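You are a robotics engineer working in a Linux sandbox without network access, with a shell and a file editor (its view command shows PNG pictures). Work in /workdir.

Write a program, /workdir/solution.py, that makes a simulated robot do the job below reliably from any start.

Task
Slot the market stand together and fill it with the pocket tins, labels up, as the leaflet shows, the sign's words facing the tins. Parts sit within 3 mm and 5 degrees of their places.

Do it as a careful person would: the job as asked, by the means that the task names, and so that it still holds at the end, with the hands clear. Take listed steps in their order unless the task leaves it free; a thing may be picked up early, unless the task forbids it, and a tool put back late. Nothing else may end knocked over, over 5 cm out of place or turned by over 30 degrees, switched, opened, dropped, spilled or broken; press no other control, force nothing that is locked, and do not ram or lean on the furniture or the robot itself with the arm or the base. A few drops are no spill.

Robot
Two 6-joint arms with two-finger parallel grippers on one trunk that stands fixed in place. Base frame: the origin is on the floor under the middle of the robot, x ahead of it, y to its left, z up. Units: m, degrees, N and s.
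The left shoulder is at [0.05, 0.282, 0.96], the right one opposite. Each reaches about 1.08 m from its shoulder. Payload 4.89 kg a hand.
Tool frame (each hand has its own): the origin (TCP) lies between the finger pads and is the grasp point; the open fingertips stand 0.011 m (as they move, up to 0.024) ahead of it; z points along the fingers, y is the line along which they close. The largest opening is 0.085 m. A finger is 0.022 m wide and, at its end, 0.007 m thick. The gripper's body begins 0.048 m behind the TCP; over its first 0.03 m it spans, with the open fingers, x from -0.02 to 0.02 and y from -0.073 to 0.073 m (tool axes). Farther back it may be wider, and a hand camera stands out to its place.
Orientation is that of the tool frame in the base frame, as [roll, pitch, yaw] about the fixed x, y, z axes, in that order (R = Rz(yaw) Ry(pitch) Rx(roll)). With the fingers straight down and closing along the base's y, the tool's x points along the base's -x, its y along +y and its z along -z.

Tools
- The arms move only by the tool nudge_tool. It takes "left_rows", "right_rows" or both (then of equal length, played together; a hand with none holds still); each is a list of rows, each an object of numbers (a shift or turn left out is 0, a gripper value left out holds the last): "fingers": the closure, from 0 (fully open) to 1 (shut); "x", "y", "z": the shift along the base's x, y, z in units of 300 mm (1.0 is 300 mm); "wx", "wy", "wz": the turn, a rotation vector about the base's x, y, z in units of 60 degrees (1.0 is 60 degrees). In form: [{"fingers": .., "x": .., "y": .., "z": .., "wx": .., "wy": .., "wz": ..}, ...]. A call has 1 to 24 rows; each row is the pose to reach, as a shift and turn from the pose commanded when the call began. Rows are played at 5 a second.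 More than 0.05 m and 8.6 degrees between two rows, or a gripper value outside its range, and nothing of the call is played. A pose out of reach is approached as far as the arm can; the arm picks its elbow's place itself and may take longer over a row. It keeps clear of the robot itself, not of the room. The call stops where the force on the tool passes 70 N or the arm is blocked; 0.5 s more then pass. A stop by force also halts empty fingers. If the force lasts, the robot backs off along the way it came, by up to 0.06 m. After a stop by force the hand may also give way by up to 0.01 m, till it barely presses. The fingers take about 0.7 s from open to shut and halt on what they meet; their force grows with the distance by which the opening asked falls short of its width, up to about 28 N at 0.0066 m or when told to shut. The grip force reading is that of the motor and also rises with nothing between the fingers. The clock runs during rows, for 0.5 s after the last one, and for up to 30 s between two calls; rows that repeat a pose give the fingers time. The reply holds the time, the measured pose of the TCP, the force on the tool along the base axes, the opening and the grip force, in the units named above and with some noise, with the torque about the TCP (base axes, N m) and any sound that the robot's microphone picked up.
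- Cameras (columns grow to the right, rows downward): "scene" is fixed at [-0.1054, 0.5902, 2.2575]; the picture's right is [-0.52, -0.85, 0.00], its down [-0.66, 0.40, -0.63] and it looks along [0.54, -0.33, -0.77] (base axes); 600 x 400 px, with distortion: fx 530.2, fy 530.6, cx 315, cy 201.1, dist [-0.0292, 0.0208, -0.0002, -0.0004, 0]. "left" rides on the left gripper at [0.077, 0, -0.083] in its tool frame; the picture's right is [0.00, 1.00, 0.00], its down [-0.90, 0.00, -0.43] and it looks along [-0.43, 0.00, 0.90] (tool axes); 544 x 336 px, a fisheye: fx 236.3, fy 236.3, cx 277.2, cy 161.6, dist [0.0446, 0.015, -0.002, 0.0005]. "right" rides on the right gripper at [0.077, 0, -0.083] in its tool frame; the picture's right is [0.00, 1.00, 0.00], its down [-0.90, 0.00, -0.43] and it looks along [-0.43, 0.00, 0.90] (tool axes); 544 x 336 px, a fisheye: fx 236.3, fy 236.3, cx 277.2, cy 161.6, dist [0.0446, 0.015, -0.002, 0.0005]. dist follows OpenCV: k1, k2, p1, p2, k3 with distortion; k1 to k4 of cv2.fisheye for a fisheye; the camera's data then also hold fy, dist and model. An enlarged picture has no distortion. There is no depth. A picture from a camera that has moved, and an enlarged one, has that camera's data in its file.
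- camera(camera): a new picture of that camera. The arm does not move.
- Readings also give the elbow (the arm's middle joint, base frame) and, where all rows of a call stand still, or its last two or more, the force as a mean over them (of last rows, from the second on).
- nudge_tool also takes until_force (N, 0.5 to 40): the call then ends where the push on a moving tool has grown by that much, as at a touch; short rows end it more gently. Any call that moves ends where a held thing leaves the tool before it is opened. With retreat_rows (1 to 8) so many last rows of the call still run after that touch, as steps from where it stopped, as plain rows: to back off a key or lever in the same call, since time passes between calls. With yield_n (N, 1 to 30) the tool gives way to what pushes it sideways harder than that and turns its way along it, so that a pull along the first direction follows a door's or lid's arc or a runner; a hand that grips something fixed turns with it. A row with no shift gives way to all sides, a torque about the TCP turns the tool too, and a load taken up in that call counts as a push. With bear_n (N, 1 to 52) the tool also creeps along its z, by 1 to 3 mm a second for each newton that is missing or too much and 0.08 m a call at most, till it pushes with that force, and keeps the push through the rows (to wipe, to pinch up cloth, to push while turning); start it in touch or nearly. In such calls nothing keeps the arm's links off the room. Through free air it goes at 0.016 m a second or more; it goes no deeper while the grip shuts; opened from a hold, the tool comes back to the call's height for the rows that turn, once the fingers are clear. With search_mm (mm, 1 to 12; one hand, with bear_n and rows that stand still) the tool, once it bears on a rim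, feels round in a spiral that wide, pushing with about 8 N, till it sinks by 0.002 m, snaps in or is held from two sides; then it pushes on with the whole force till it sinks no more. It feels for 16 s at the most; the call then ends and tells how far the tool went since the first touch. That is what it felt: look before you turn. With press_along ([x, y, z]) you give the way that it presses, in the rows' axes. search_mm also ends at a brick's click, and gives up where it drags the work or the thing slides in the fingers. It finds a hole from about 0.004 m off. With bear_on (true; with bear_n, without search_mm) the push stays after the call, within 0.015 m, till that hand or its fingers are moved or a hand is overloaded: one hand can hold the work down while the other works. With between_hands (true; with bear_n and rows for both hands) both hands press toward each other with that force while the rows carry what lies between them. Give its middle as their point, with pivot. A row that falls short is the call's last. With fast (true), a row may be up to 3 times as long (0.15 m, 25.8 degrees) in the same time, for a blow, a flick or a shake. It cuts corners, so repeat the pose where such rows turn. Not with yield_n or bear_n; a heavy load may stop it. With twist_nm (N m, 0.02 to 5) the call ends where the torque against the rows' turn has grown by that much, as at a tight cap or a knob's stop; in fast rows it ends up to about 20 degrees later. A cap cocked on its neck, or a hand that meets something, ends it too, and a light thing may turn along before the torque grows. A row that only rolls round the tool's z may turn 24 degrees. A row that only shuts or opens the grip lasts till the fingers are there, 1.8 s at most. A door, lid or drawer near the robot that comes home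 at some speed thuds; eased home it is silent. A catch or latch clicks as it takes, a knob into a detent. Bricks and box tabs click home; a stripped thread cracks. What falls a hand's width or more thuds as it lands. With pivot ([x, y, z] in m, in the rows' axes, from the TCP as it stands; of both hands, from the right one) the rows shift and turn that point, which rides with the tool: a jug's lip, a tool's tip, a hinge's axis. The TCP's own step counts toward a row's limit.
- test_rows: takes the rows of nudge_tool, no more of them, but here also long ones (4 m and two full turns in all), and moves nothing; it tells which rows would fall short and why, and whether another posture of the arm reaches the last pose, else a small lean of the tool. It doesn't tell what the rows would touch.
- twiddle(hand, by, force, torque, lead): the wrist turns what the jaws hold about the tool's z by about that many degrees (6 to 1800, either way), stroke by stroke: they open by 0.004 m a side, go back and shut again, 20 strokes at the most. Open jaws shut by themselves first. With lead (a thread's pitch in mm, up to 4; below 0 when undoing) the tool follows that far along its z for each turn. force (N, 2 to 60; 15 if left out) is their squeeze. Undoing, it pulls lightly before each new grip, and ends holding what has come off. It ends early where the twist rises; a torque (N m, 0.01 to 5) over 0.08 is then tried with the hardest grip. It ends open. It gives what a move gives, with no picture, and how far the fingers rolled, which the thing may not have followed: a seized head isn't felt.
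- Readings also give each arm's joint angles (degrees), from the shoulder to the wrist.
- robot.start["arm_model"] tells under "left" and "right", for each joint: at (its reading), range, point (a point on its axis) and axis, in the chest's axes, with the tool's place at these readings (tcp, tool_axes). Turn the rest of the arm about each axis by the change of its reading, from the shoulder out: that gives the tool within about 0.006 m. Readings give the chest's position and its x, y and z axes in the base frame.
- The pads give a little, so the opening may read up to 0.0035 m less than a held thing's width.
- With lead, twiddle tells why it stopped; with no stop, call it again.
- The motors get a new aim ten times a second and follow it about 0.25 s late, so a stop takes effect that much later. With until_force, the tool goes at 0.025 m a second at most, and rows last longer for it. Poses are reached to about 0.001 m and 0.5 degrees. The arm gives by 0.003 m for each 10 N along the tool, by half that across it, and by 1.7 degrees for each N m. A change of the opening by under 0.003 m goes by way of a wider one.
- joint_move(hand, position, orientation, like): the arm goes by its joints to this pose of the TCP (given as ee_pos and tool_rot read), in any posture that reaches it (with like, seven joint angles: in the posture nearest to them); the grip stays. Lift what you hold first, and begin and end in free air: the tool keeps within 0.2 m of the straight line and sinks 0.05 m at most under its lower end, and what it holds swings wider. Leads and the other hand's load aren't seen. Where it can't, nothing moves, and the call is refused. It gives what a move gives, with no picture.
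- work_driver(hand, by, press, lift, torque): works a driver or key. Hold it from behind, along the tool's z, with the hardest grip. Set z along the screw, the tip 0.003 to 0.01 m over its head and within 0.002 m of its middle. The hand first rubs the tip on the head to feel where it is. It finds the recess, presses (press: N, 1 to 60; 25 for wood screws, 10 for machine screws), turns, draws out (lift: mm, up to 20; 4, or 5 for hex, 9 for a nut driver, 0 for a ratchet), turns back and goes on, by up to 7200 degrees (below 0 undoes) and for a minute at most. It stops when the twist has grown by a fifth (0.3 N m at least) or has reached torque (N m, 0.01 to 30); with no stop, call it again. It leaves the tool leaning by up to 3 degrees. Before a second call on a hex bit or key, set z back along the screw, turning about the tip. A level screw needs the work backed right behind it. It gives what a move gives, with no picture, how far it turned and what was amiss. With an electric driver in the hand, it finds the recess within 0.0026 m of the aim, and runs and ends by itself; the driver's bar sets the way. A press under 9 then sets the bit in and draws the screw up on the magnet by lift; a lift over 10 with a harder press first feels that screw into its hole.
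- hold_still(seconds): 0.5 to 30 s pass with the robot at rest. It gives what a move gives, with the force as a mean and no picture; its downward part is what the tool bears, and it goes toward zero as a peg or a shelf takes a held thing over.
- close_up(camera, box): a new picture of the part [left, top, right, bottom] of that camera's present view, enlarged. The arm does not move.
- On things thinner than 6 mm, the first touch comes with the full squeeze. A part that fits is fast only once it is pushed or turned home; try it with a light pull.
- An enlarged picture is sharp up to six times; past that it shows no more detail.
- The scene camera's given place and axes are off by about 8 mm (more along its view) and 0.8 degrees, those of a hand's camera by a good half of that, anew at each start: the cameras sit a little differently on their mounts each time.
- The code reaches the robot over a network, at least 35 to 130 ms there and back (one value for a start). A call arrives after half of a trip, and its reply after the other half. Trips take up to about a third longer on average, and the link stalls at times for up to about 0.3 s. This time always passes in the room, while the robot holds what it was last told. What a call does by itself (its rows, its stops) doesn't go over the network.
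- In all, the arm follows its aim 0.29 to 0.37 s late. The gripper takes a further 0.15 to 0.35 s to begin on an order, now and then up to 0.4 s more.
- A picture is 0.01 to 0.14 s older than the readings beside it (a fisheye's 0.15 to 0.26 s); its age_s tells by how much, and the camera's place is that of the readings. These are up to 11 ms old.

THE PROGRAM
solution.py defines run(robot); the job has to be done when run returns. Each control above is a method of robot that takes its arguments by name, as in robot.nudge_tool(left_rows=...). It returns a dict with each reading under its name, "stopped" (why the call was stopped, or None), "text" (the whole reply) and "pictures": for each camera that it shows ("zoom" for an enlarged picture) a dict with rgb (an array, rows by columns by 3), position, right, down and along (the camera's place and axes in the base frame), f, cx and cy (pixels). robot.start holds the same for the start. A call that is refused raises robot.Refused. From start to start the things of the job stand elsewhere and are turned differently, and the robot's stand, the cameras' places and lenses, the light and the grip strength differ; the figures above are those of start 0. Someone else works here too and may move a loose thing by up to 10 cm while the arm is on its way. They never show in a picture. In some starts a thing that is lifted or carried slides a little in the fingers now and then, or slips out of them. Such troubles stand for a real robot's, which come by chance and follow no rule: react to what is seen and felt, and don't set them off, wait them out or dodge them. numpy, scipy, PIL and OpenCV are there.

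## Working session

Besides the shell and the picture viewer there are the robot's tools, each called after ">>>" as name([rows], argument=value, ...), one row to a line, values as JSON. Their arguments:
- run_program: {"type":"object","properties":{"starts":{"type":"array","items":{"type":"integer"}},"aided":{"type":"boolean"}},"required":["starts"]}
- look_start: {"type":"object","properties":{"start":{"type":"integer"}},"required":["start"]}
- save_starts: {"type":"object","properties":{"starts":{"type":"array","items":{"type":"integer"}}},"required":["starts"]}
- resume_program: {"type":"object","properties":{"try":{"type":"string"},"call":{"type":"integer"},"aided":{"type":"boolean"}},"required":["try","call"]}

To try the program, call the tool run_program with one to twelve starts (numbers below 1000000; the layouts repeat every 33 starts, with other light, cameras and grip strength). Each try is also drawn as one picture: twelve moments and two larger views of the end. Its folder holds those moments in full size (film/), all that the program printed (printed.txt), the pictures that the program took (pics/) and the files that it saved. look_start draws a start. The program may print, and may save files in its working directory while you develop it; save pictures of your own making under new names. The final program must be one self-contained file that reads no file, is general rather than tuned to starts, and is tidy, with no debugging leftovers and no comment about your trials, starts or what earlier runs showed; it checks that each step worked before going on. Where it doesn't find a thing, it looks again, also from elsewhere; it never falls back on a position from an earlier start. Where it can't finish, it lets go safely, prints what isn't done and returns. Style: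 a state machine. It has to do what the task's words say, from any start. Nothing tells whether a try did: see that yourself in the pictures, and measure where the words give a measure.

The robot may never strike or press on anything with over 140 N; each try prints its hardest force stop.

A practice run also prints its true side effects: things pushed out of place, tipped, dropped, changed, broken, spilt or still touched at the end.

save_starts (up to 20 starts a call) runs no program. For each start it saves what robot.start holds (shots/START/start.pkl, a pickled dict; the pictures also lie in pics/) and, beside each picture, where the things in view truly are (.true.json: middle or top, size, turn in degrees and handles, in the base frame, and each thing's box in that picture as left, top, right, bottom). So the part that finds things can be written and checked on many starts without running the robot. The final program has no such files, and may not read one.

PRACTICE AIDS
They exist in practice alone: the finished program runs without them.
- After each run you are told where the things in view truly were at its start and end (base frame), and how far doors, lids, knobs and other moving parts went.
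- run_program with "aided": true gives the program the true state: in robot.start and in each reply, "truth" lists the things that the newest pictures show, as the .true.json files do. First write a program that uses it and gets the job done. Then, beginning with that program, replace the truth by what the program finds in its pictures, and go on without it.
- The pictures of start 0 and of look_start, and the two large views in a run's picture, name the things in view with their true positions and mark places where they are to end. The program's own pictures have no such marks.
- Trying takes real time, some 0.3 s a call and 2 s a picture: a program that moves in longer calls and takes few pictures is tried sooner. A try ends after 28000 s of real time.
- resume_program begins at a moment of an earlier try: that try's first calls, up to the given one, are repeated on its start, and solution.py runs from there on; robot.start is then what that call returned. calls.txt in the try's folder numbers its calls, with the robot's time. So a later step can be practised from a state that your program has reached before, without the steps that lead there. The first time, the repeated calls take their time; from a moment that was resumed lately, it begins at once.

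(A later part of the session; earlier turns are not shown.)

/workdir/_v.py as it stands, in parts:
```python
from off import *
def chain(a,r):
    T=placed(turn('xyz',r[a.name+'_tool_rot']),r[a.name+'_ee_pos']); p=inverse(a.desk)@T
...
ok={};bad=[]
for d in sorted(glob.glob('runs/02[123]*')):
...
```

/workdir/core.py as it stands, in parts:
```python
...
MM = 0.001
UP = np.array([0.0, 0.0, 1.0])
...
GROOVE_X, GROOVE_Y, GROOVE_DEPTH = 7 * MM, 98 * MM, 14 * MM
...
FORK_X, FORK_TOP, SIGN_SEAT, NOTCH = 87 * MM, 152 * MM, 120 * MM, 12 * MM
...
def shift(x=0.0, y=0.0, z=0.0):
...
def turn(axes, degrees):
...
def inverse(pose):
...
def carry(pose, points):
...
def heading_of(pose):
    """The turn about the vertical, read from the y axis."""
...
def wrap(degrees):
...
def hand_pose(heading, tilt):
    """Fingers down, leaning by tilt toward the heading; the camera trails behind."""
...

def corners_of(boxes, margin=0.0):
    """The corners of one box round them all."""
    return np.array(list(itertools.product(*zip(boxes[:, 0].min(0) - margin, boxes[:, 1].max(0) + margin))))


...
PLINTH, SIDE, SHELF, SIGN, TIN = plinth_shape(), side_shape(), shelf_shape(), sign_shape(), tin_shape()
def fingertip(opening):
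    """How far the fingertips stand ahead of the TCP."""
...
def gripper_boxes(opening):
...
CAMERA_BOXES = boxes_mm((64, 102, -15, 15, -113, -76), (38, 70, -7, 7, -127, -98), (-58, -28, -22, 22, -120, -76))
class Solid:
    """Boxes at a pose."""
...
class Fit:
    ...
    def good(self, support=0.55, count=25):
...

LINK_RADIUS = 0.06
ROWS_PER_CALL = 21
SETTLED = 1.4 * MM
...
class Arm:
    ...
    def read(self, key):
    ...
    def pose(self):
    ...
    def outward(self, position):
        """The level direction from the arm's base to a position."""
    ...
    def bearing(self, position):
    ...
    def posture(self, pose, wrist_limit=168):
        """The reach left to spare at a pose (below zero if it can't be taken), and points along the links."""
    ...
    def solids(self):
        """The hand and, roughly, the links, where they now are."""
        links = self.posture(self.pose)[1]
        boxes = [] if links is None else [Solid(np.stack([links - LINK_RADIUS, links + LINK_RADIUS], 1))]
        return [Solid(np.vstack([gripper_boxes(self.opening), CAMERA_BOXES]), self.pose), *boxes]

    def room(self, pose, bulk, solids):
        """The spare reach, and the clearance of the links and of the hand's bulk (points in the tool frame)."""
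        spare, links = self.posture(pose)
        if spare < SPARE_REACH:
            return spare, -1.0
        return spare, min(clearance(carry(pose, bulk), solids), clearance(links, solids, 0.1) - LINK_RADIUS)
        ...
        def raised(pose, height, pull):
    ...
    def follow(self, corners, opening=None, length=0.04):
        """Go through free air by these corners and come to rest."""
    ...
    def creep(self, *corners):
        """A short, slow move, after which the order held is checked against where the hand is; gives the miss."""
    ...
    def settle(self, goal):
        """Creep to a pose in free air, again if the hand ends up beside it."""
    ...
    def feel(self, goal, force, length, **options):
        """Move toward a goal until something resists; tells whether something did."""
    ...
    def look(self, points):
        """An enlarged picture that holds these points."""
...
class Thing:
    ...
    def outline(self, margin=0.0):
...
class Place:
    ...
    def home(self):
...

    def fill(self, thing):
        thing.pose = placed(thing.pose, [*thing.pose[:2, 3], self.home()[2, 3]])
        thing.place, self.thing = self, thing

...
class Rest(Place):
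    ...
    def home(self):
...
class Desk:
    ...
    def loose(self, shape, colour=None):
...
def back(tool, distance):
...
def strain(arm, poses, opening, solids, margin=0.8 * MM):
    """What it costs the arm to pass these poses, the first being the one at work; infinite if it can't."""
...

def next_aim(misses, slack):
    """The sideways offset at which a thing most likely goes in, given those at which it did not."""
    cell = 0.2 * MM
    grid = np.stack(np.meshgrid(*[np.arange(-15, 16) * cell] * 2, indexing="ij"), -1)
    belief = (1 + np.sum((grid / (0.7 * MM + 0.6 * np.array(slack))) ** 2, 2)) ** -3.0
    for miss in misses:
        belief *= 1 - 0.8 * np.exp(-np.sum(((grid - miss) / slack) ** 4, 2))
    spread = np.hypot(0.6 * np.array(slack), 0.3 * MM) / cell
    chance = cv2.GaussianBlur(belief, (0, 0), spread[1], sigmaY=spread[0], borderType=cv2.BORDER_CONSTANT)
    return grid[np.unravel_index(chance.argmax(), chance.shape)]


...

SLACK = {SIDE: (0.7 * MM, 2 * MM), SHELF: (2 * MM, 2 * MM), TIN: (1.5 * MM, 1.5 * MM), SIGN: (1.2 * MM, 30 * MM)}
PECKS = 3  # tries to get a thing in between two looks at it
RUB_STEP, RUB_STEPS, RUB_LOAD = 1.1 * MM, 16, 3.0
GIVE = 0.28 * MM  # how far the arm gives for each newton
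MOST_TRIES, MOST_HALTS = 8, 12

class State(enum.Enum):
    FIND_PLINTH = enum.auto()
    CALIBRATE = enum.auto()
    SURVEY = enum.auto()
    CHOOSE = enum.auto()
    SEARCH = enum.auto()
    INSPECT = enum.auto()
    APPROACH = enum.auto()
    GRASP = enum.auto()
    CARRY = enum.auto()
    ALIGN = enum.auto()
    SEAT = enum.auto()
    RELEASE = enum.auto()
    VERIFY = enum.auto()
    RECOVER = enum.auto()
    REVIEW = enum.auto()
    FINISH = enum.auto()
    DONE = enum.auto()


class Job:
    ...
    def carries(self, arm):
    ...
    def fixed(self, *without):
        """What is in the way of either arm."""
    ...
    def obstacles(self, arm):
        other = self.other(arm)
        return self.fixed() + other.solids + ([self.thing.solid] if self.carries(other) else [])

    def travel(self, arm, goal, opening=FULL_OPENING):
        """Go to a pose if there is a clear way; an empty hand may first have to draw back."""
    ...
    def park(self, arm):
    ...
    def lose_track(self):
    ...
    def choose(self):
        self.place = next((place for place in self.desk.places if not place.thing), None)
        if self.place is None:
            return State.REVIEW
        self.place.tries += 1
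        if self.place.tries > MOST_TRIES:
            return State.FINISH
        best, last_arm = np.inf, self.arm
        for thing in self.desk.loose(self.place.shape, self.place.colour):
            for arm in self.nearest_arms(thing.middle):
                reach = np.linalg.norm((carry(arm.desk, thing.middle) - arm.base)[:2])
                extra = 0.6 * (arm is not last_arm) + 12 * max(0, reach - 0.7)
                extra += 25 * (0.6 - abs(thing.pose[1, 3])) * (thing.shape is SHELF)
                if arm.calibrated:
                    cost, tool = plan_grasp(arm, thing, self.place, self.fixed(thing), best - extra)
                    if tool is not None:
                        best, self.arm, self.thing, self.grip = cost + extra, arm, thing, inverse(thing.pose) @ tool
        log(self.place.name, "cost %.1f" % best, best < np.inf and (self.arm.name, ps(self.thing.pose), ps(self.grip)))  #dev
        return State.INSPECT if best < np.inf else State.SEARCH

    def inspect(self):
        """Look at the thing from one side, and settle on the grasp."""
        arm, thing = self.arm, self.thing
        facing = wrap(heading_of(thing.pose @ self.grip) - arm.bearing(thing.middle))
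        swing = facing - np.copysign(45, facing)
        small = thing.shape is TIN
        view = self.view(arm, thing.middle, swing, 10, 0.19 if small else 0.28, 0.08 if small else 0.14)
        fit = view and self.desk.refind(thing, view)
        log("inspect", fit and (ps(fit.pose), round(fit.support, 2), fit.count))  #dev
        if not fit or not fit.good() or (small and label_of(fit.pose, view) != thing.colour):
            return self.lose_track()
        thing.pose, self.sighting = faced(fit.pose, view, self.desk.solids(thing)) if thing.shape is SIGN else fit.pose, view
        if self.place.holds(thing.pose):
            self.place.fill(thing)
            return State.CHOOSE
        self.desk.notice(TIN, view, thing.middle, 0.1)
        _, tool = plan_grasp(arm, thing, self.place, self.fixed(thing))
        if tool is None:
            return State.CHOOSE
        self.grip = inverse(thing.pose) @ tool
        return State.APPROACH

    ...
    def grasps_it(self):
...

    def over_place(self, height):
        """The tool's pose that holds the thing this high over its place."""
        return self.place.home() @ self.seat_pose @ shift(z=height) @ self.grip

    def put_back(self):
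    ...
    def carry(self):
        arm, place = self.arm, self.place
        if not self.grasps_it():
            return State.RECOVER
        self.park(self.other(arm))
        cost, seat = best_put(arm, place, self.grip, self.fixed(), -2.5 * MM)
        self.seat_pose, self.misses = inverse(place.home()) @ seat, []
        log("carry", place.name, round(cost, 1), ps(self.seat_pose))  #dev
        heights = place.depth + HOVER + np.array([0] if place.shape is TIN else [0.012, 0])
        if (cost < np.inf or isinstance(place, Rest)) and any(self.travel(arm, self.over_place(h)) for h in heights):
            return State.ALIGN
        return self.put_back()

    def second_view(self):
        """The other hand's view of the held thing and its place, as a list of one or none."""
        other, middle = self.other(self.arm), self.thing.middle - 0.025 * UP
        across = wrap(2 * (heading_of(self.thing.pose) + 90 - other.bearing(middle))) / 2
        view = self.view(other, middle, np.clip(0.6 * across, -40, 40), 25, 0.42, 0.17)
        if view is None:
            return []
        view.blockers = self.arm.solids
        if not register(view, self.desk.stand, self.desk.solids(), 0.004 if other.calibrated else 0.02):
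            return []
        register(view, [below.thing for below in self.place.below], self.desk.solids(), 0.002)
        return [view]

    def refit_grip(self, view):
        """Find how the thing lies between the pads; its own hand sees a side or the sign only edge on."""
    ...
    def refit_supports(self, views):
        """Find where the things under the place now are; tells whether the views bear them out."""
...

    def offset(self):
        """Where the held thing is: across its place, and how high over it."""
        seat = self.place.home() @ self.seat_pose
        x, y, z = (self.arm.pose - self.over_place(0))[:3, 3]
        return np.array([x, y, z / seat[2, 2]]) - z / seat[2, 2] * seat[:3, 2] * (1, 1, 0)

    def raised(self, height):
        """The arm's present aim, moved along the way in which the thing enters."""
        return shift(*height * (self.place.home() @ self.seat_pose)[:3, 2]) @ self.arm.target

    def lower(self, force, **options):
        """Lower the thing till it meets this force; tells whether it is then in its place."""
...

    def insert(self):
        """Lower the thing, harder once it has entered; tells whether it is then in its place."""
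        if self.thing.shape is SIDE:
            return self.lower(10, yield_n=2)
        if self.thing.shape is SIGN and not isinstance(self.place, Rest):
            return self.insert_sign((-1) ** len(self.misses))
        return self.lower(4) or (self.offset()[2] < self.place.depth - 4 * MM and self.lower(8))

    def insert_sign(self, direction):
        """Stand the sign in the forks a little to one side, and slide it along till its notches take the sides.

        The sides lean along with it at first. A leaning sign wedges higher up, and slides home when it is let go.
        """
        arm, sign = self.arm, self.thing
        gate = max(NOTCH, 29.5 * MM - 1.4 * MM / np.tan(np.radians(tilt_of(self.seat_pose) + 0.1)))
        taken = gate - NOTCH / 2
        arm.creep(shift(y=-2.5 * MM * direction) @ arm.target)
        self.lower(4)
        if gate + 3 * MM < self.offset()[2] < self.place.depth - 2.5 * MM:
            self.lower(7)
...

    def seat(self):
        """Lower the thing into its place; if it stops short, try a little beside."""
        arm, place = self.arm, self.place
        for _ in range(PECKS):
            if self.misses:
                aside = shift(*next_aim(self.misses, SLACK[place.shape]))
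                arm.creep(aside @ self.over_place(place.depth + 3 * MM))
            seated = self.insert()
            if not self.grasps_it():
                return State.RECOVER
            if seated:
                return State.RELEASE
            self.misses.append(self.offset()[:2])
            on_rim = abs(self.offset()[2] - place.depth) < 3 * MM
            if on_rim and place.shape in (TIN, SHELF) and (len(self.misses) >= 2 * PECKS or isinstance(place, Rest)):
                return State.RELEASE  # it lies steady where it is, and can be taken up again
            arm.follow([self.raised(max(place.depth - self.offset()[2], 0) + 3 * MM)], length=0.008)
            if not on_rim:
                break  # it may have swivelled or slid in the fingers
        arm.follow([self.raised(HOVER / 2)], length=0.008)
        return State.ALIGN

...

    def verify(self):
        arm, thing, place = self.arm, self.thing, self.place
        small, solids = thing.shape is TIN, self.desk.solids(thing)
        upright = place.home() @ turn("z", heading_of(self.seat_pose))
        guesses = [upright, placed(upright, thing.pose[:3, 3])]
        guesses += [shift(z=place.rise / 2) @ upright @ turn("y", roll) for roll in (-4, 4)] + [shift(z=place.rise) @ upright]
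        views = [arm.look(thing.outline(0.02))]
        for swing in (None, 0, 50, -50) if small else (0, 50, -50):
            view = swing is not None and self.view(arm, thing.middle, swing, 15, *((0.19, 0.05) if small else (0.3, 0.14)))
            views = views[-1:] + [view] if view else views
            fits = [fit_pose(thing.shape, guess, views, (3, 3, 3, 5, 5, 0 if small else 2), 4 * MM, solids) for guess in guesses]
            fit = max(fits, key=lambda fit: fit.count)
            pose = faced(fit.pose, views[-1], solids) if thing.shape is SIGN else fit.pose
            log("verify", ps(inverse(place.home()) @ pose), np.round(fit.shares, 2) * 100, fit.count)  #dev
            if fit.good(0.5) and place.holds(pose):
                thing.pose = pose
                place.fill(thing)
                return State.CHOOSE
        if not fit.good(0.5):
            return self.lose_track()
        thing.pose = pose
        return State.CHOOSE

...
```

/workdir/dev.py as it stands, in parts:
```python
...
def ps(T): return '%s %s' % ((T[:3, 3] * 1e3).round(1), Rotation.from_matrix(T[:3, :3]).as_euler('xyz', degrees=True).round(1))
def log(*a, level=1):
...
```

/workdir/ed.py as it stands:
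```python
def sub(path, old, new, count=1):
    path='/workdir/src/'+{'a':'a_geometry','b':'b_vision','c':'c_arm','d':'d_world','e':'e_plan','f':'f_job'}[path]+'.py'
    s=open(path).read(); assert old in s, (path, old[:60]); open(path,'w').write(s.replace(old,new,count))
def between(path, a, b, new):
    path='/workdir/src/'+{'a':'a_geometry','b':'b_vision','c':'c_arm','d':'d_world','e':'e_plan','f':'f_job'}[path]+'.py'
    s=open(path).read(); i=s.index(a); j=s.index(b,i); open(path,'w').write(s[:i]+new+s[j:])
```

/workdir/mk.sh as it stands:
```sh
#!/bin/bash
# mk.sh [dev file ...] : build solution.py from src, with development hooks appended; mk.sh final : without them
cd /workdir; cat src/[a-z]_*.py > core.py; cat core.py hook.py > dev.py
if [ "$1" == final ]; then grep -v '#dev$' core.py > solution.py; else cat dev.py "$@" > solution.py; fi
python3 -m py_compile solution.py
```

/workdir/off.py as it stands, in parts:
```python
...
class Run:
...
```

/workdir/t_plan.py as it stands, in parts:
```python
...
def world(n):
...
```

View /workdir/start0/pics/000_scene.png

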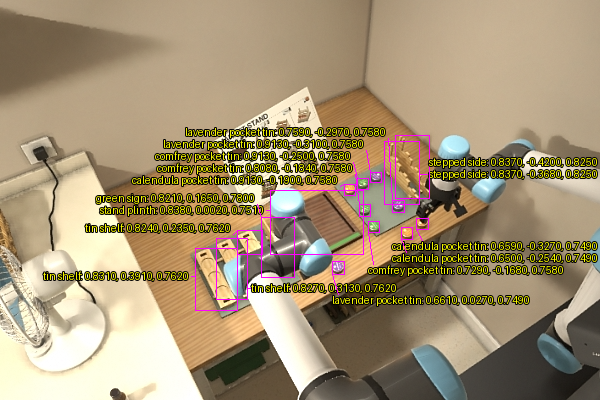

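```bash
cd /workdir && ./mk.sh final; python3 sg.py 023 2000 | cut -c1-1500; python3 sg.py 021 500; python3 sg.py 018 400; cat sg.py
```

```text
023_start113 
  C:sign 1.2 lean 0 126 290s HALTED the rows fell short 
  C:sign 1.2 lean 0 131 302s HALTED the rows fell short 
  C:sign 1.2 lean 0 136 315s HALTED the rows fell short 
  C:sign 1.2 lean 0 141 328s HALTED the rows fell short 
  C:sign 1.2 lean 0 146 341s HALTED the rows fell short 
  C:sign 1.2 lean 0 151 354s HALTED the rows fell short 
  C:sign 1.2 lean 0 156 366s HALTED the rows fell short 
  C:sign 1.2 lean 0 161 379s HALTED the rows fell short 
  C:sign 1.2 lean 0 166 391s HALTED the rows fell short 
  C:sign 1.2 lean 0 
  C:rest 0.4 lean 0 H0 p(0.0,0)13 p(0.0,-0)10 p(-1.1,0)4 p(-0.7,0)0 
  C:sign 0.6 lean 0 H-0 p(0.5,-2)29 p(0.5,-2)29 p(-0.6,1)34 p(0.7,-2)28 p(0.6,-2)28 H0 218 498s HALTED the rows fell short 
  C:sign 0.6 lean 0 H-0 p(-0.1,-2)39 H0 236 526s HALTED the rows fell short 
  C:sign 0.6 lean 0 H-0 p(-0.1,-2)35 p(0.4,-1)36 253 554s HALTED the rows fell short 
  C:sign 0.6 lean 0 H0 p(0.0,-3)37 H-0 268 579s HALTED the rows fell short
023_start114 
  C:sign 22.7 lean 9 H0 p(-0.4,-2)22 r1(y-1,z22) p(-0.3,-0)21 r1(y0,z22) p(-0.7,0)21 r5(y6,z20) p(-0.6,6)20 r7(y13,z18) p(-0.4,12)11 H0 E11/12 
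  C:sign again H-0 p(-0.5,-2)22 r1(y-2,z22) p(-0.6,-1)22 r3(y2,z21) p(-0.1,2)21 r2(y5,z20) p(-0.3,5)20 r1(y6,z20) p(-0.2,6)20 r7(y12,z17) p(-0.2,12)14 H0 E14/16 H-0 p(-0.6,3)22 r1(y2,z22) p(-0.4,2)22 r1(y1,z22) p(-0.6,1)22 r1(y-0,z22) p(-0.8,0)21 r1(y-2,z22) p(-0.6,-2)21 r1(y-4,z21) p(-0.6,-3)21 r1(y-4,z21) p(-0.4,-4)21 r2(y-5,z21) p(0.1,-5)21 r5(y-10,z19) p(0.2,-10)12 H-0 E12/13 
  C:sign again H0 p(-0.2,-2)22 r1(y-1,z23) p(-0.1,-1)22 r5(y4,z21) p(0.6,4)21 r2(y6,z21) p(0.9,6)21 r1(y7,z20) p(0.5,7)20 r4(y11,z19) p(0.5,11)16 r1(y11,z16) p(0.5,11)11 H0 E8/10 V(-2,0,0;0)
023_start116 
  C:sign 1.2 lean 0 H-0 p(0.0,-2)32 p(-0.7,3)31 p(0.7,-2)32 H0 p(2.1,3)32 p(-1.3,-2)12 r8(y7,z10) p(-1.1,7)2 H-0 E2/2 
  C:sign again H0 p(0.2,-3)31 p(-0.4,2)26 p(-0.3,2)22 H6 p(2.0,-2)31 p(-0.9,2)21 p(-1.4,2)11 r1(y1,z11) p(-1.2,0)11 r7(y-7,z10) p(-1.3,-7)-1 H0 E-1/-1 
  C:sign again H0 p(-1.2,-2)12 r1(y-2,z12) p(-1.2,-1)12 r7(y7,z10) p(-1.0,7)8 r1(y8,z7) p(-1.1,8)-0 H-0 E-2/-1 V(-0,1,0;-0)
023_start123 
  C:sign 20.6 lean 8 H0 p(0.2,-2)21 r8(y7,z20) p(0.0,7)20 r3(y11,z18) p(0.7,10)16 r1(y11,z16) p(0.4,11)14 H-1 E14/18 H-0 p(-0.0,3)19 r6(y-4,z18) p(-0.3,-3)11 H-2 E9/19 H-0 p(0.3,-2)20 r4(y1,z20) p(0.2,1)20 r1(y3,z20) p(0.2,3)20 r2(y6,z20) p(0.6,5)19 r1(y6,z19) p(0.8,6)19 r1(y8,z19) p(0.5,7)19 r4(y10,z17) p(0.9,11)10 H-0 E9/12 
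  C:sign again H-0 p(1.1,-2)22 r4(y2,z20) p(0.6,2)20 r9(y9,z19) p(0.5,9)19 r3(y14,z17) p(0.6,13)10 H0 E10/12 
  C:sign again H-0 p(0.4,-3)21 r1(y-2,z22) p(0.0,-3)21 r1(y-0,z21) p(-0.3,0)21 r14(y12,z18) p(-0.5,12)18 H-0 p(1.4,3)11 H-1 E11/16 H-1 p(0.1,-2)23 p(0.5,-3)21 r5(y2,z20) p(0.5,2)20 r3(y5,z19) p(0.0,6)12 H-2 E13/19 H-0 p(0.0,3)20 r1(y2,z20) p(0.1,2)20 r2(y-0,z20) p(-0.6,-0)20 r5(y-6,z19) p(-0.4,-6)19 r4(y-9,z19) p(-0.1,-9)19 r3(y-12,z18) p(-0.5,-12)18 r1(y-14,z18) H-0 p(-1.0,-2)20 r15(y11,z20) p(-2.1,10)20 r1(y12,z20) p(-2.4,10)20 H-0 p(0.9,3)21 r1(y1,z21) p(1.1,2)21 r2(y-0,z20) p(0.9,-0)20 r1(y-2,z20) p(1.0,-2)20 r1(y-1,z20) p(0.9,-2)20 r2(y-5,z20) p(1.0,-5)19 r9(y-12,z18) H-0 p(-1.6,-2)18 r5(y3,z18) p(-1.6,3)18 r10(y12,z18) p(-2.4,11)18 r1(y12,z18) 
  C:rest 0.3 lean 0 H0 p(-1.4,-0)12 p(0.7,-0)12 p(-0.1,-0)12 H-0 p(1.0,-0)13 p(-0.9,-0)13 p(1.9,-0)13 H-0 p(0.1,0)13 p(-2.0,0)13 p(3.5,0)13 H0 p(1.3,1)13 p(-1.7,-1)13 p(-0.0,-1)13 H-0 p(3.0,-1)13 p(-4.1,-0)13 p(-2.9,0)13 H-0 p(2.9,0)13 p(-1.2,-0)13 p(1.6,-0)13 H0 p(0.2,-1)13 p(-2.5,-0)13 p(1.4,1)13 H0 p(-0.8,-1)13 p(-4.1,-1)13 p(-4.0,0)13 H-0 p(3.1,0)13 p(-1.8,-0)13 p(1.1,-1)13
021_start112 
  C:sign 4.2 lean 0 H0 p(0.5,1)-1 V(0,-1,-1;0)
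021_start113 
  C:sign 1.2 lean 0 H-0 p(-0.4,-0)30 p(-0.5,0)30 p(1.0,-0)33 H0 p(0.9,0)32 p(-0.9,0)12 p(-0.8,0)12 p(-0.6,-2)12 r9(y8,z12) p(-1.3,8)10 r5(y13,z10) H-1 p(-1.3,-0)12 p(-1.4,1)12 p(-1.8,2)0 V(-1,-1,-0;-0)
021_start114 
  C:sign 20.7 lean 8 H0 p(-0.0,-1)21 p(0.2,-1)20 p(-0.4,-2)20 r7(y6,z19) p(-0.5,5)19 r6(y12,z17) p(-0.6,12)9 V(-1,0,6;-3) V(-1,1,6;-3) V(-0,-0,6;-3)
021_start115 
  C:sign 2.5 lean 0 H0 p(-0.2,-0)11 p(-0.2,-1)11 p(-0.4,-2)11 r1(y-2,z11) p(-0.2,-2)11 r9(y9,z10) p(-0.2,8)-1 V(-0,0,-0;0)
021_start116 
  C:sign 1.2 lean 0 H-0 p(-0.5,0)19 p(-0.3,0)18 p(0.2,-1)16 r1(y-0,z16) p(-0.2,-0)10 r2(y1,z10) p(-0.4,2)10 r8(y8,z10) p(-0.4,8)10 r2(y10,z10) p(0.2,10)10 r1(y12,z10) p(0.8,11)11 H4 p(1.1,0)20 p(0.7,0)20 p(1.3,2)9 r7(y-6,z9) p(0.9,-6)9 r1(y-7,z9) p(0.9,-6)9 r4(y-10,z9) p(0.8,-9)9 r1(y-11,z9) p(0.5,-10)9 r1(y-12,z9) p(0.7,-11)8 H3 p(-0.5,0)-1 V(-0,2,-1;-0)
021_start117 
  C:sign 4.3 lean 0 H1 p(-0.3,0)1 V(1,-0,-0;0)
021_start118 
  C:sign 4.4 lean 0 H0 p(-0.5,0)0 V(1,0,-0;-0)
021_start119 
  C:sign 2.6 lean 0 H0 p(0.4,0)10 p(1.0,0)-1 V(-0,0,0;0)
021_start120 
  C:sign 2.3 lean 0 H0 p(0.6,0)11 p(0.9,-0)11 p(0.8,-2)11 r11(y10,z9) p(0.9,9)-1 V(0,0,-0;0)
021_start121 
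  C:sign 4.2 lean 0 H0 p(0.6,-1)11 p(0.5,-0)11 p(0.6,-3)11 r7(y4,z11) p(0.7,5)11 r1(y6,z10) p(0.8,6)10 r1(y7,z9) p(0.6,7)-1 V(-0,0,-0;0)
021_start122 
  C:sign 4.3 lean 0 H0 p(0.2,1)-0 V(-0,-1,-2;-0)
021_start123 
  C:sign inf lean 0 
  C:rest 0.3 lean 0 H1 p(-0.0,-1)14 p(-1.3,-0)8 p(-0.4,-0)4 p(0.6,2)4 r1(y1,z3) p(-0.2,1)3 r9(y-6,z3) p(-0.0,-6)3 
  C:sign 16.7 lean 6 H0 p(-1.1,0)28 H-0 p(-0.2,-1)21 p(0.5,0)16 p(0.2,2)18 r2(y-1,z18) p(0.4,-0)18 r9(y-10,z17) p(1.2,-10)17 r3(y-12,z17) H4 p(0.7,-1)17 p(1.2,0)16 p(1.1,-1)17 r1(y-1,z17) p(1.4,-1)17 r4(y2,z16) p(1.2,3)16 r2(y6,z15) p(2.0,6)15 r1(y6,z15) p(2.3,6)15 r3(y10,z14) p(1.8,9)7 V(0,1,-0;0)
018_start100 
  C:sign 4.2 lean 0 H1 p(1.1,1)0 V(-1,0,0;0)
018_start101 
  C:sign 4.5 lean 0 H0 p(-0.2,-1)30 p(1.4,1)12 p(0.9,1)12 r1(y1,z12) p(0.8,1)6 r1(y2,z6) p(1.4,1)2 V(-1,0,-0;0)
018_start102 
018_start103 
018_start104 
  C:sign 0.6 lean 0 H0 p(-0.2,0)12 p(-0.1,0)12 r10(y-4,z12) p(-0.2,-4)12 H-0 p(0.2,0)0 V(-0,-0,-0;-0)
018_start105 
# sg.py RUNPREFIX : the course of the sign's seating
import sys,glob,re
for d in sorted(glob.glob('/workdir/runs/%s*'%sys.argv[1])):
    L=[l[2:] for l in open(d+'/log.txt').read().split('\n') if l[:1] in '01' and l]
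    k=next((i for i,l in enumerate(L) if ' sign cost' in l),len(L)); out=[]; rub=[]
    for l in L[k:]:
        v=[[float(x) for x in g.split()] for g in re.findall(r'\[([-0-9. e]+)\]',l)]
        if ' rub ' in l: rub.append(v[0]); continue
        if rub: out.append('r%d(y%.0f,z%.0f)'%(len(rub),rub[-1][1],rub[-1][2])); rub=[]
        if ' peck ' in l: out.append('p(%.1f,%.0f)%.0f'%tuple(v[0]))
        elif ' ends ' in l: out.append('E%.0f/%.0f'%tuple(v[0]))
        elif ' in hand ' in l: out.append('H%.0f'%v[1][1]+('' if min(v[2] or [0])>=65 else '?'))
        elif ' carry ' in l: out.append('\n  C:'+' '.join(l.split()[3:5])+(' lean %.0f'%v[1][0] if v else ''))
        elif ' verify ' in l: out.append('V(%.0f,%.0f,%.0f;%.0f)'%(*v[0],v[1][1]))
        elif 'HALT' in l or 'SOUND' in l: out.append(l[:90])
    print(d[-12:],' '.join(out)[:int(sys.argv[2]) if len(sys.argv)>2 else 1500])Traceback (most recent call last):
  File "/workdir/sg.py", line 4, in <module>
    L=[l[2:] for l in open(d+'/log.txt').read().split('\n') if l[:1] in '01' and l]
                      ~~~~^^^^^^^^^^^^^^
FileNotFoundError: [Errno 2] No such file or directory: '/workdir/runs/018_start106/log.txt'
```

```bash
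cd /workdir && cp -r src /tmp/src_023 && cat > _e.py <<'EOF'
from ed import *
# sign: stand it in the forks to one side, let go, slide it home by its end
sub('f','''SLACK = {SIDE: (0.7 * MM, 2 * MM), SHELF: (2 * MM, 2 * MM), TIN: (1.5 * MM, 1.5 * MM), SIGN: (1.2 * MM, 30 * MM)}
PECKS = 3  # tries to get a thing in between two looks at it
RUB_STEP, RUB_STEPS, RUB_LOAD = 1.1 * MM, 16, 3.0
GIVE = 0.28 * MM  # how far the arm gives for each newton
''','''SLACK = {SIDE: (0.7 * MM, 2 * MM), SHELF: (2 * MM, 2 * MM), TIN: (1.5 * MM, 1.5 * MM), SIGN: (30 * MM, 1.2 * MM)}
PECKS = 3  # tries to get a thing in between two looks at it
ASIDE = 3.5 * MM  # how far along from its notches the sign is first stood in the forks
''')
sub('f','''    VERIFY = enum.auto()
''','''    SLIDE = enum.auto()
    VERIFY = enum.auto()
''')
sub('f','''        best, last_arm = np.inf, self.arm
        for thing in self.desk.loose(self.place.shape, self.place.colour):
''','''        best, last_arm = np.inf, self.arm
        for thing in self.desk.loose(self.place.shape, self.place.colour):
            if self.place.cradles(thing.pose):
                self.thing = thing
                return State.SLIDE
''')
sub('f','''        self.seat_pose, self.misses = inverse(place.home()) @ seat, []
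''','''        if place.cradles(place.home()):
            seat = seat @ shift(x=-np.copysign(ASIDE, arm.outward(seat[:3, 3]) @ seat[:3, 0]))
        self.seat_pose, self.misses = inverse(place.home()) @ seat, []
''')
between('f','    def offset(self):','    def raised(self','''    def offset(self):
        """Where the held thing is, in its own axes: across its place, and how high over it."""
        return (self.arm.pose - self.over_place(0))[:3, 3] @ (self.place.home() @ self.seat_pose)[:3, :3]

''')
between('f','    def insert(self):','    def seat(self):','''    def insert(self):
        """Lower the thing, harder once it has entered; tells whether it can then be let go."""
        arm, thing, place = self.arm, self.thing, self.place
        if thing.shape is SIDE:
            return self.lower(10, yield_n=2)
        if not place.cradles(place.home()):
            return self.lower(4) or (self.offset()[2] < place.depth - 4 * MM and self.lower(8))
        standing = place.depth - 7 * MM  # a leaning sign wedges before it is down, and rights itself when let go
        self.lower(4)
        if standing < self.offset()[2] < place.depth - 2.5 * MM:
            self.lower(7)
        if self.offset()[2] > standing or not self.grasps_it():
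            return False
        thing.pose = arm.pose @ inverse(self.grip)
        self.refit_grip(arm.look(thing.outline(0.03)))  # an end that is held up swivels the sign unfelt
        log("ends", place.notches(thing.pose)[:, 2] * 1e3)  #dev
        return place.notches(thing.pose)[:, 2].max() < standing

''')
sub('f','''                aside = shift(*next_aim(self.misses, SLACK[place.shape]))
                arm.creep(aside @ self.over_place(place.depth + 3 * MM))
''','''                arm.creep(self.over_place(place.depth + 3 * MM, next_aim(self.misses, SLACK[place.shape])))
''')
sub('f','''    def over_place(self, height):
        """The tool's pose that holds the thing this high over its place."""
        return self.place.home() @ self.seat_pose @ shift(z=height) @ self.grip
''','''    def over_place(self, height, aside=(0, 0)):
        """The tool's pose that holds the thing this high over its place."""
        return self.place.home() @ self.seat_pose @ shift(*aside, height) @ self.grip
''')
sub('f','''    def verify(self):
''','''    def slide(self):
        """Push the sign along by its end till its notches drop over the sides, which lean along a little."""
        sign, solids = self.thing, self.fixed(self.thing)
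        along = self.place.notches(sign.pose)[:, 0].mean()
        end = np.copysign(1, along)
        cost, tool, arm = min(((*best_push(arm, sign, end, solids), arm) for arm in self.arms if arm.calibrated),
                              key=lambda option: option[0])
        outward, self.arm = end * sign.pose[:3, 0], arm
        log("slide", arm.name, "%.1f" % cost, self.place.notches(sign.pose).ravel() * 1e3, ps(inverse(sign.pose) @ tool))  #dev
        beside = shift(*0.012 * outward) @ tool
        self.park(self.other(arm))
        if cost == np.inf or not self.travel(arm, back(beside, 0.05), 0):
            return self.lose_track()
        arm.settle(beside)
        arm.settle(shift(*2 * MM * outward) @ tool)
        stopped = arm.feel(shift(*-(abs(along) + 5 * MM) * outward - 8 * MM * UP) @ tool, 2.5, 0.8 * MM)
        log("pushed", stopped, carry(inverse(sign.pose), arm.pose[:3, 3]) * 1e3, arm.force)  #dev
        arm.follow([beside, back(beside, 0.05)], length=0.008)
        return State.VERIFY

    def verify(self):
''')
sub('f','''            views = views[-1:] + [view] if view else views
''','''            views = views[-1:] + [view] if view else views
            if thing.shape is SIGN:
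                self.refit_supports(views)
''')
sub('f','''                place.fill(thing)
                return State.CHOOSE
        if not fit.good(0.5):
''','''                place.fill(thing)
                return State.CHOOSE
            if fit.good() and place.cradles(pose):
                break
        if not fit.good(0.5):
''')
sub('d','''    def fill(self, thing):
''','''    def notches(self, pose):
        """How far the notches of a sign at this pose are from where they belong, in its own axes."""
        points = np.array([(-GROOVE_Y, 0, 0), (GROOVE_Y, 0, 0)])
        return carry(inverse(self.home()) @ pose, points) - points

    def cradles(self, pose):
        """Whether a sign at this pose stands in both forks, home or not."""
        return self.name == "sign" and (np.abs(self.notches(pose)) < (12 * MM, 3 * MM, NOTCH + 4 * MM)).all()

    def fill(self, thing):
''')
sub('e','''def next_aim(''','''def best_push(arm, sign, end, solids):
    """The cost and the tool's pose of the best way to touch an end of the sign with the edge of the shut fingers."""
    options = []
    for inward, lean, tilt in itertools.product((1, -1), range(-45, 46, 15), (20, 0)):
        hand = turn("x", lean) @ hand_pose(90 + 90 * end * inward, inward * tilt)
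        tool = sign.pose @ shift(end * 114 * MM, 0, 42 * MM) @ hand @ shift(inward * 11 * MM, 0, -fingertip(0))
        pushed, beside = (shift(*end * way * sign.pose[:3, 0]) @ tool for way in (-0.012, 0.012))
        cost = strain(arm, [shift(z=-8 * MM) @ pushed, beside, back(beside, 0.05)], 0, solids)
        options.append((cost + 0.03 * abs(lean) - 0.1 * tilt, tool))
    return min(options, key=lambda option: option[0])


def next_aim(''')
# the watcher
between('f','    def second_view(self):','        view.blockers =','''    def second_view(self):
        """The other hand's view of the held thing and its place, as a list of one or none."""
        other, middle, view = self.other(self.arm), self.thing.middle - 0.025 * UP, None
        across = wrap(2 * (heading_of(self.thing.pose) + 90 - other.bearing(middle))) / 2
        for distance in (0.42, 0.55):
            with contextlib.suppress(Halted):  # the robot keeps its arms apart by a measure of its own
                view = view or self.view(other, middle, np.clip(0.6 * across, -40, 40), 25, distance, 0.17)
        self.park(other)
        if view is None:
            return []
''')
sub('c','''        links = self.posture(self.pose)[1]
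        boxes = [] if links is None else [Solid(np.stack([links - LINK_RADIUS, links + LINK_RADIUS], 1))]
        return [Solid(np.vstack([gripper_boxes(self.opening), CAMERA_BOXES]), self.pose), *boxes]
''','''        links = self.posture(self.pose)[1]
        boxes = [] if links is None else [Solid(cubes(links, LINK_RADIUS))]
        return [Solid(np.vstack([gripper_boxes(self.opening), CAMERA_BOXES]), self.pose), *boxes]

    @property
    def berth(self):
        """The room round the upper arm that the robot keeps the other arm out of."""
        return Solid(cubes(carry(inverse(self.desk), np.linspace(self.base, self.read("elbow"), 4)), BERTH))
''')
sub('c','LINK_RADIUS = 0.06\n','LINK_RADIUS, BERTH = 0.06, 0.19\n')
sub('a','''def corners_of(''','''def cubes(middles, half):
    return np.stack([middles - half, middles + half], 1)


def corners_of(''')
sub('f','''return self.fixed() + other.solids + ([self.thing.solid] if self.carries(other) else [])''','''return self.fixed() + other.solids + ([self.thing.solid, other.berth] if self.carries(other) else [])''')
EOF
python3 _e.py && ./mk.sh && cat t_dry.py && cat > /tmp/t.py <<'EOF'
from off import *
r=Run('023_start113')
for i,c in enumerate(r.calls):
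    if 'other arm' in c[2].get('text',''):
        print(i,list(c[1].keys()),[l for l in c[2]['text'].split('\n') if 'other arm' in l][0][:300]); print({k:np.round(v,3) for k,v in c[2].items() if k.endswith(('ee_pos','elbow','angles','tool_rot'))}); break
EOF
cat py.sh; cp /tmp/t.py _v.py; ./py.sh _v.py
```

```text
# dry run of the motion planning with a robot that just goes where it is told
from dev import *
import dev,sys
from bev import truth
class Fake:
    offline=True; Refused=RuntimeError
    def __init__(s,n):
        s.start=pickle.load(open(f'shots/{n}/start.pkl','rb')); s.r=dict(s.start); s.rows=0
    def nudge_tool(s,**k):
        for h in('left','right'):
            rows=k.get(h+'_rows')
            if rows:
                prev=np.zeros(6)
                for r in rows:
                    v=np.array([r[a] for a in('x','y','z','wx','wy','wz')]); assert np.linalg.norm((v-prev)[:3])*.3<.05; prev=v
                T=placed(turn('xyz',s.r[h+'_tool_rot']),s.r[h+'_ee_pos']); T=placed(twist(np.r_[0,0,0,np.radians(v[3:]*60)])@T,T[:3,3]+v[:3]*.3)
                s.r=dict(s.r); s.r[h+'_ee_pos']=T[:3,3]; s.r[h+'_tool_rot']=Rotation.from_matrix(T[:3,:3]).as_euler('xyz',degrees=True); s.rows+=len(rows)
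                if 'fingers' in r: s.r[h+'_grip_width']=.085*(1-r['fingers'])
        return s.r
def setup(n):
    f=Fake(n); job=Job(f); P=[t for t in truth(n) if t['name']=='stand plinth'][0]
    for a in job.arms: a.desk=shift(*P['centre'][:2],.762)@turn('z',P['yaw']+90)
    return f,job
if __name__=='__main__':
    Arm.look=lambda s,p:True
    for n in (0,5,8,14):
        f,job=setup(n); t=time.time()
        for arm in job.nearest_arms(np.zeros(3)):
            d=np.linalg.norm(arm.desk[:2,3]-arm.base[:2]); print(n,arm.name,'%.3f'%d)
            if d>1.03: continue
            arm.calibrated=True
            for sw,tl,di in [(0,0,.44),(-55, 0, 0.32), (0, -18, 0.3), (55, 0, 0.32), (0, 22, 0.34)]:
                print('  ',job.view(arm,np.zeros(3),sw,tl,di,.1),ps(arm.pose),f.rows)
        for spot in SPOTS:
            p=np.array([*spot,MAT_Z]); arm=next(a for a in job.nearest_arms(p) if a.calibrated); print('  ',spot,arm.name,job.view(arm,p,0,-5,.37,.2),ps(arm.pose),f.rows)
        print(time.time()-t)
#!/bin/bash
cd /workdir; PYTHONPATH=/workdir:$PYTHONPATH python3 "$@"
126 ['left_rows'] left hand out of reach, approached as far as the arm can: row 19 (row 19: the arm would meet the other arm; short by 0.011 m and 1.0 degrees)
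{'left_ee_pos': array([ 0.5, -0.4,  1.1]), 'left_tool_rot': array([-177. ,   38.2,  132. ]), 'left_joint angles': array([ 52.1,  47.9,   0. ,  43.9, 130.1,  89.5,   3.2]), 'left_elbow': array([0.2, 0.2, 1.2]), 'right_ee_pos': array([ 0.7, -0.6,  1. ]), 'right_tool_rot': array([-179.8,   20.4,   45.2]), 'right_joint angles': array([-19.6,  34.9,   0. ,  69.7,  95.5, 108.3, 116.8]), 'right_elbow': array([ 0.3, -0.5,  1.3])}
```

```bash
cd /workdir && cat > exp5.py <<'EOF'

_init = Job.__init__
def _new(self, robot):
    _init(self, robot); self.desk.places = [p for p in self.desk.places if p.shape is not TIN]
Job.__init__ = _new
EOF
cat > _v.py <<'EOF'
from t_plan import *
for n in (0,5,8,10,12,14,15,17,24,27,28,30,32):
    f,job=world(n); D=job.desk
    for place in D.places:
        t=(D.loose(place.shape,place.colour) or [None])[0]
        if t is None: t=Thing(place.shape,place.home())
        t.pose=place.home(); place.fill(t)
    sign=place.thing; sign.pose=shift(z=.012)@sign.pose
    out=[]
    for end in (1,-1):
        for arm in job.arms:
            if arm.calibrated:
                c,tool=best_push(arm,sign,end,job.fixed(sign)); out.append('%+d %s %.1f %s'%(end,arm.name[0],c,np.round((inverse(sign.pose)@tool)[:3,2],1)))
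    print(n,' | '.join(out))
EOF
./py.sh _v.py; ./mk.sh exp5.py
```

```text
0 +1 l 4.6 [ 0.   0.7 -0.7] | +1 r -0.8 [-0.3  0.2 -0.9] | -1 l -0.8 [ 0.3  0.2 -0.9] | -1 r 4.9 [-0.   0.7 -0.7]
5 +1 l -1.0 [-0.3  0.2 -0.9] | -1 l -1.3 [ 0.3  0.  -0.9]
8 +1 l inf [-0.3 -0.7 -0.7] | +1 r -0.4 [-0.3  0.5 -0.8] | -1 l -0.4 [ 0.3  0.5 -0.8] | -1 r inf [ 0.3 -0.7 -0.7]
10 +1 l inf [-0.3 -0.7 -0.7] | +1 r -0.4 [-0.3  0.5 -0.8] | -1 l -0.4 [ 0.3  0.5 -0.8] | -1 r inf [ 0.3 -0.7 -0.7]
12 +1 l inf [-0.3 -0.7 -0.7] | +1 r -0.4 [-0.3  0.5 -0.8] | -1 l -0.4 [ 0.3  0.5 -0.8] | -1 r inf [ 0.3 -0.7 -0.7]
14 +1 r -1.3 [-0.3  0.  -0.9] | -1 r -1.5 [ 0.3 -0.  -0.9]
15 +1 l inf [-0.3 -0.7 -0.7] | +1 r -0.4 [-0.3  0.5 -0.8] | -1 l -0.4 [ 0.3  0.5 -0.8] | -1 r inf [ 0.3 -0.7 -0.7]
17 +1 r -1.3 [-0.3  0.  -0.9] | -1 r -1.0 [ 0.3  0.2 -0.9]
24 +1 l inf [-0.3 -0.7 -0.7] | +1 r -0.4 [-0.3  0.5 -0.8] | -1 l -0.4 [ 0.3  0.5 -0.8] | -1 r inf [ 0.3 -0.7 -0.7]
27 +1 l inf [-0.3 -0.7 -0.7] | +1 r -0.4 [-0.3  0.5 -0.8] | -1 l -0.4 [ 0.3  0.5 -0.8] | -1 r inf [ 0.3 -0.7 -0.7]
28 +1 l inf [-0.3 -0.7 -0.7] | +1 r -0.4 [-0.3  0.5 -0.8] | -1 l -0.4 [ 0.3  0.5 -0.8] | -1 r inf [ 0.3 -0.7 -0.7]
30 +1 r -1.3 [-0.3  0.  -0.9] | -1 r -1.0 [ 0.3  0.2 -0.9]
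32 +1 l inf [-0.3 -0.7 -0.7] | +1 r -0.4 [-0.3  0.5 -0.8] | -1 l -0.4 [ 0.3  0.5 -0.8] | -1 r inf [ 0.3 -0.7 -0.7]
```

>>> run_program(starts=[140,146,142,132])

```text
start 140: the program ran to its end; ended at 438 s after 199 calls; force stops 0; side effects: none; picture: runs/024_start140/film.png
truly, at the start (base frame, m): stand plinth middle [0.888, -0.048, 0.751], turned -90.0 degrees; stepped side middle [0.887, -0.418, 0.825], turned -90.0 degrees; stepped side middle [0.887, -0.47, 0.825], turned -90.0 degrees; tin shelf middle [0.878, 0.362, 0.762], turned -4.0 degrees; calendula pocket tin middle [0.883, -0.3, 0.758], turned -90.0 degrees; calendula pocket tin middle [0.69, -0.331, 0.749], turned -94.0 degrees; calendula pocket tin middle [0.706, -0.168, 0.749], turned 157.0 degrees; tin shelf middle [0.872, 0.284, 0.762], turned -4.0 degrees; comfrey pocket tin middle [0.806, -0.2, 0.756], turned 83.0 degrees; comfrey pocket tin middle [0.883, -0.36, 0.758], turned 47.0 degrees; comfrey pocket tin middle [0.694, 0.007, 0.749], turned -100.0 degrees; tin shelf middle [0.867, 0.206, 0.762], turned -4.0 degrees; lavender pocket tin middle [0.869, -0.238, 0.758], turned -83.0 degrees; lavender pocket tin middle [0.736, -0.259, 0.755], turned -120.0 degrees; lavender pocket tin middle [0.803, -0.341, 0.758], turned -55.0 degrees; green sign middle [0.861, 0.136, 0.78], turned -4.0 degrees
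truly, at the end (base frame, m): stand plinth middle [0.888, -0.048, 0.751], turned -90.0 degrees; stepped side middle [0.895, 0.05, 0.824], turned -90.0 degrees; stepped side middle [0.896, -0.146, 0.824], turned -90.0 degrees; tin shelf middle [0.824, -0.047, 0.787], turned -90.0 degrees; calendula pocket tin middle [0.883, -0.3, 0.758], turned -90.0 degrees; calendula pocket tin middle [0.69, -0.331, 0.749], turned -94.0 degrees; calendula pocket tin middle [0.706, -0.168, 0.749], turned 157.0 degrees; tin shelf middle [0.883, -0.048, 0.817], turned -90.0 degrees; comfrey pocket tin middle [0.806, -0.2, 0.756], turned 83.0 degrees; comfrey pocket tin middle [0.883, -0.36, 0.758], turned 47.0 degrees; comfrey pocket tin middle [0.694, 0.007, 0.749], turned -100.0 degrees; tin shelf middle [0.941, -0.048, 0.847], turned 90.0 degrees; lavender pocket tin middle [0.869, -0.238, 0.758], turned -83.0 degrees; lavender pocket tin middle [0.736, -0.259, 0.755], turned -120.0 degrees; lavender pocket tin middle [0.803, -0.341, 0.758], turned -55.0 degrees; green sign middle [0.983, -0.049, 0.899], turned -90.0 degrees
The stand is assembled and filled.
199 438s cpu 66 s

start 146: the program ran to its end; ended at 449 s after 206 calls; force stops 0; side effects: none; picture: runs/024_start146/film.png
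truly, at the start (base frame, m): stand plinth middle [0.629, -0.556, 0.751], turned -135.0 degrees; stepped side middle [0.364, -0.824, 0.825], turned -135.0 degrees; stepped side middle [0.327, -0.861, 0.825], turned -135.0 degrees; tin shelf middle [0.894, -0.271, 0.762], turned -44.0 degrees; calendula pocket tin middle [0.445, -0.738, 0.758], turned -135.0 degrees; calendula pocket tin middle [0.279, -0.691, 0.754], turned 10.0 degrees; calendula pocket tin middle [0.474, -0.688, 0.758], turned -55.0 degrees; tin shelf middle [0.841, -0.328, 0.762], turned -44.0 degrees; comfrey pocket tin middle [0.31, -0.61, 0.749], turned -151.0 degrees; comfrey pocket tin middle [0.384, -0.538, 0.749], turned 170.0 degrees; comfrey pocket tin middle [0.501, -0.794, 0.758], turned 39.0 degrees; tin shelf middle [0.787, -0.384, 0.762], turned -44.0 degrees; lavender pocket tin middle [0.445, -0.613, 0.758], turned 177.0 degrees; lavender pocket tin middle [0.379, -0.649, 0.758], turned 131.0 degrees; lavender pocket tin middle [0.459, -0.837, 0.758], turned 139.0 degrees; green sign middle [0.738, -0.435, 0.78], turned -44.0 degrees
truly, at the end (base frame, m): stand plinth middle [0.629, -0.556, 0.751], turned -135.0 degrees; stepped side middle [0.703, -0.491, 0.824], turned -135.0 degrees; stepped side middle [0.565, -0.63, 0.824], turned -135.0 degrees; tin shelf middle [0.584, -0.51, 0.787], turned 45.0 degrees; calendula pocket tin middle [0.444, -0.738, 0.758], turned -135.0 degrees; calendula pocket tin middle [0.279, -0.691, 0.754], turned 9.0 degrees; calendula pocket tin middle [0.474, -0.688, 0.758], turned -55.0 degrees; tin shelf middle [0.625, -0.552, 0.817], turned 45.0 degrees; comfrey pocket tin middle [0.31, -0.61, 0.749], turned -151.0 degrees; comfrey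 pocket tin middle [0.384, -0.538, 0.749], turned 170.0 degrees; comfrey pocket tin middle [0.501, -0.795, 0.758], turned 39.0 degrees; tin shelf middle [0.665, -0.593, 0.847], turned 45.0 degrees; lavender pocket tin middle [0.445, -0.613, 0.758], turned 177.0 degrees; lavender pocket tin middle [0.379, -0.649, 0.758], turned 131.0 degrees; lavender pocket tin middle [0.459, -0.837, 0.758], turned 139.0 degrees; green sign middle [0.696, -0.621, 0.899], turned -135.0 degrees
The stand is assembled and filled.
206 449s cpu 68 s

start 142: the program ran to its end; ended at 418 s after 192 calls; force stops 0; side effects: none; picture: runs/024_start142/film.png
truly, at the start (base frame, m): stand plinth middle [0.888, -0.048, 0.751], turned -90.0 degrees; stepped side middle [0.887, -0.418, 0.825], turned -90.0 degrees; stepped side middle [0.887, -0.47, 0.825], turned -90.0 degrees; tin shelf middle [0.867, 0.35, 0.762], turned 4.0 degrees; calendula pocket tin middle [0.883, -0.3, 0.758], turned -90.0 degrees; calendula pocket tin middle [0.718, 0.007, 0.749], turned 169.0 degrees; calendula pocket tin middle [0.731, -0.235, 0.754], turned 94.0 degrees; tin shelf middle [0.873, 0.272, 0.762], turned 4.0 degrees; comfrey pocket tin middle [0.724, -0.164, 0.749], turned 120.0 degrees; comfrey pocket tin middle [0.822, -0.341, 0.758], turned -96.0 degrees; comfrey pocket tin middle [0.963, -0.3, 0.758], turned 84.0 degrees; tin shelf middle [0.878, 0.194, 0.762], turned 4.0 degrees; lavender pocket tin middle [0.71, -0.3, 0.749], turned -111.0 degrees; lavender pocket tin middle [0.827, -0.213, 0.758], turned -23.0 degrees; lavender pocket tin middle [0.963, -0.36, 0.758], turned -176.0 degrees; green sign middle [0.884, 0.124, 0.78], turned 4.0 degrees
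truly, at the end (base frame, m): stand plinth middle [0.888, -0.048, 0.751], turned -90.0 degrees; stepped side middle [0.894, 0.05, 0.824], turned -90.0 degrees; stepped side middle [0.894, -0.146, 0.824], turned -90.0 degrees; tin shelf middle [0.823, -0.048, 0.787], turned -90.0 degrees; calendula pocket tin middle [0.883, -0.3, 0.758], turned -90.0 degrees; calendula pocket tin middle [0.718, 0.007, 0.749], turned 169.0 degrees; calendula pocket tin middle [0.731, -0.235, 0.754], turned 94.0 degrees; tin shelf middle [0.881, -0.048, 0.817], turned -90.0 degrees; comfrey pocket tin middle [0.724, -0.164, 0.749], turned 120.0 degrees; comfrey pocket tin middle [0.822, -0.341, 0.758], turned -96.0 degrees; comfrey pocket tin middle [0.963, -0.3, 0.758], turned 84.0 degrees; tin shelf middle [0.939, -0.048, 0.847], turned 90.0 degrees; lavender pocket tin middle [0.71, -0.3, 0.749], turned -111.0 degrees; lavender pocket tin middle [0.827, -0.213, 0.758], turned -23.0 degrees; lavender pocket tin middle [0.963, -0.36, 0.758], turned -176.0 degrees; green sign middle [0.981, -0.049, 0.899], turned -90.0 degrees
The stand is assembled and filled.
192 418s cpu 48 s

start 132: the program ran to its end; ended at 752 s after 328 calls; force stops 0; side effects: none; picture: runs/024_start132/film.png
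truly, at the start (base frame, m): stand plinth middle [0.838, 0.002, 0.751], turned -90.0 degrees; stepped side middle [0.837, -0.368, 0.825], turned -90.0 degrees; stepped side middle [0.837, -0.42, 0.825], turned -90.0 degrees; tin shelf middle [0.831, 0.391, 0.762], turned -2.0 degrees; calendula pocket tin middle [0.659, -0.327, 0.749], turned 8.0 degrees; calendula pocket tin middle [0.65, -0.254, 0.749], turned -79.0 degrees; calendula pocket tin middle [0.913, -0.19, 0.758], turned -16.0 degrees; tin shelf middle [0.827, 0.313, 0.762], turned -2.0 degrees; comfrey pocket tin middle [0.729, -0.168, 0.758], turned 1.0 degrees; comfrey pocket tin middle [0.808, -0.184, 0.758], turned 25.0 degrees; comfrey pocket tin middle [0.913, -0.25, 0.758], turned 84.0 degrees; tin shelf middle [0.824, 0.235, 0.762], turned -2.0 degrees; lavender pocket tin middle [0.661, 0.027, 0.749], turned -20.0 degrees; lavender pocket tin middle [0.759, -0.297, 0.758], turned 113.0 degrees; lavender pocket tin middle [0.913, -0.31, 0.758], turned -176.0 degrees; green sign middle [0.821, 0.165, 0.78], turned -2.0 degrees
truly, at the end (base frame, m): stand plinth middle [0.838, 0.002, 0.751], turned -90.0 degrees; stepped side middle [0.846, 0.1, 0.824], turned -90.0 degrees; stepped side middle [0.844, -0.096, 0.824], turned -90.0 degrees; tin shelf middle [0.774, 0.002, 0.787], turned -91.0 degrees; calendula pocket tin middle [0.659, -0.327, 0.749], turned 8.0 degrees; calendula pocket tin middle [0.65, -0.254, 0.749], turned -79.0 degrees; calendula pocket tin middle [0.913, -0.189, 0.758], turned -16.0 degrees; tin shelf middle [0.832, 0.001, 0.817], turned -90.0 degrees; comfrey pocket tin middle [0.729, -0.168, 0.758], turned 1.0 degrees; comfrey pocket tin middle [0.808, -0.184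, 0.758], turned 25.0 degrees; comfrey pocket tin middle [0.913, -0.25, 0.758], turned 84.0 degrees; tin shelf middle [0.89, 0.001, 0.847], turned -91.0 degrees; lavender pocket tin middle [0.661, 0.027, 0.749], turned -20.0 degrees; lavender pocket tin middle [0.759, -0.297, 0.758], turned 113.0 degrees; lavender pocket tin middle [0.913, -0.31, 0.758], turned -176.0 degrees; green sign middle [0.931, 0.007, 0.915], turned -91.0 degrees
Not done: sign
328 752s cpu 214 s
```

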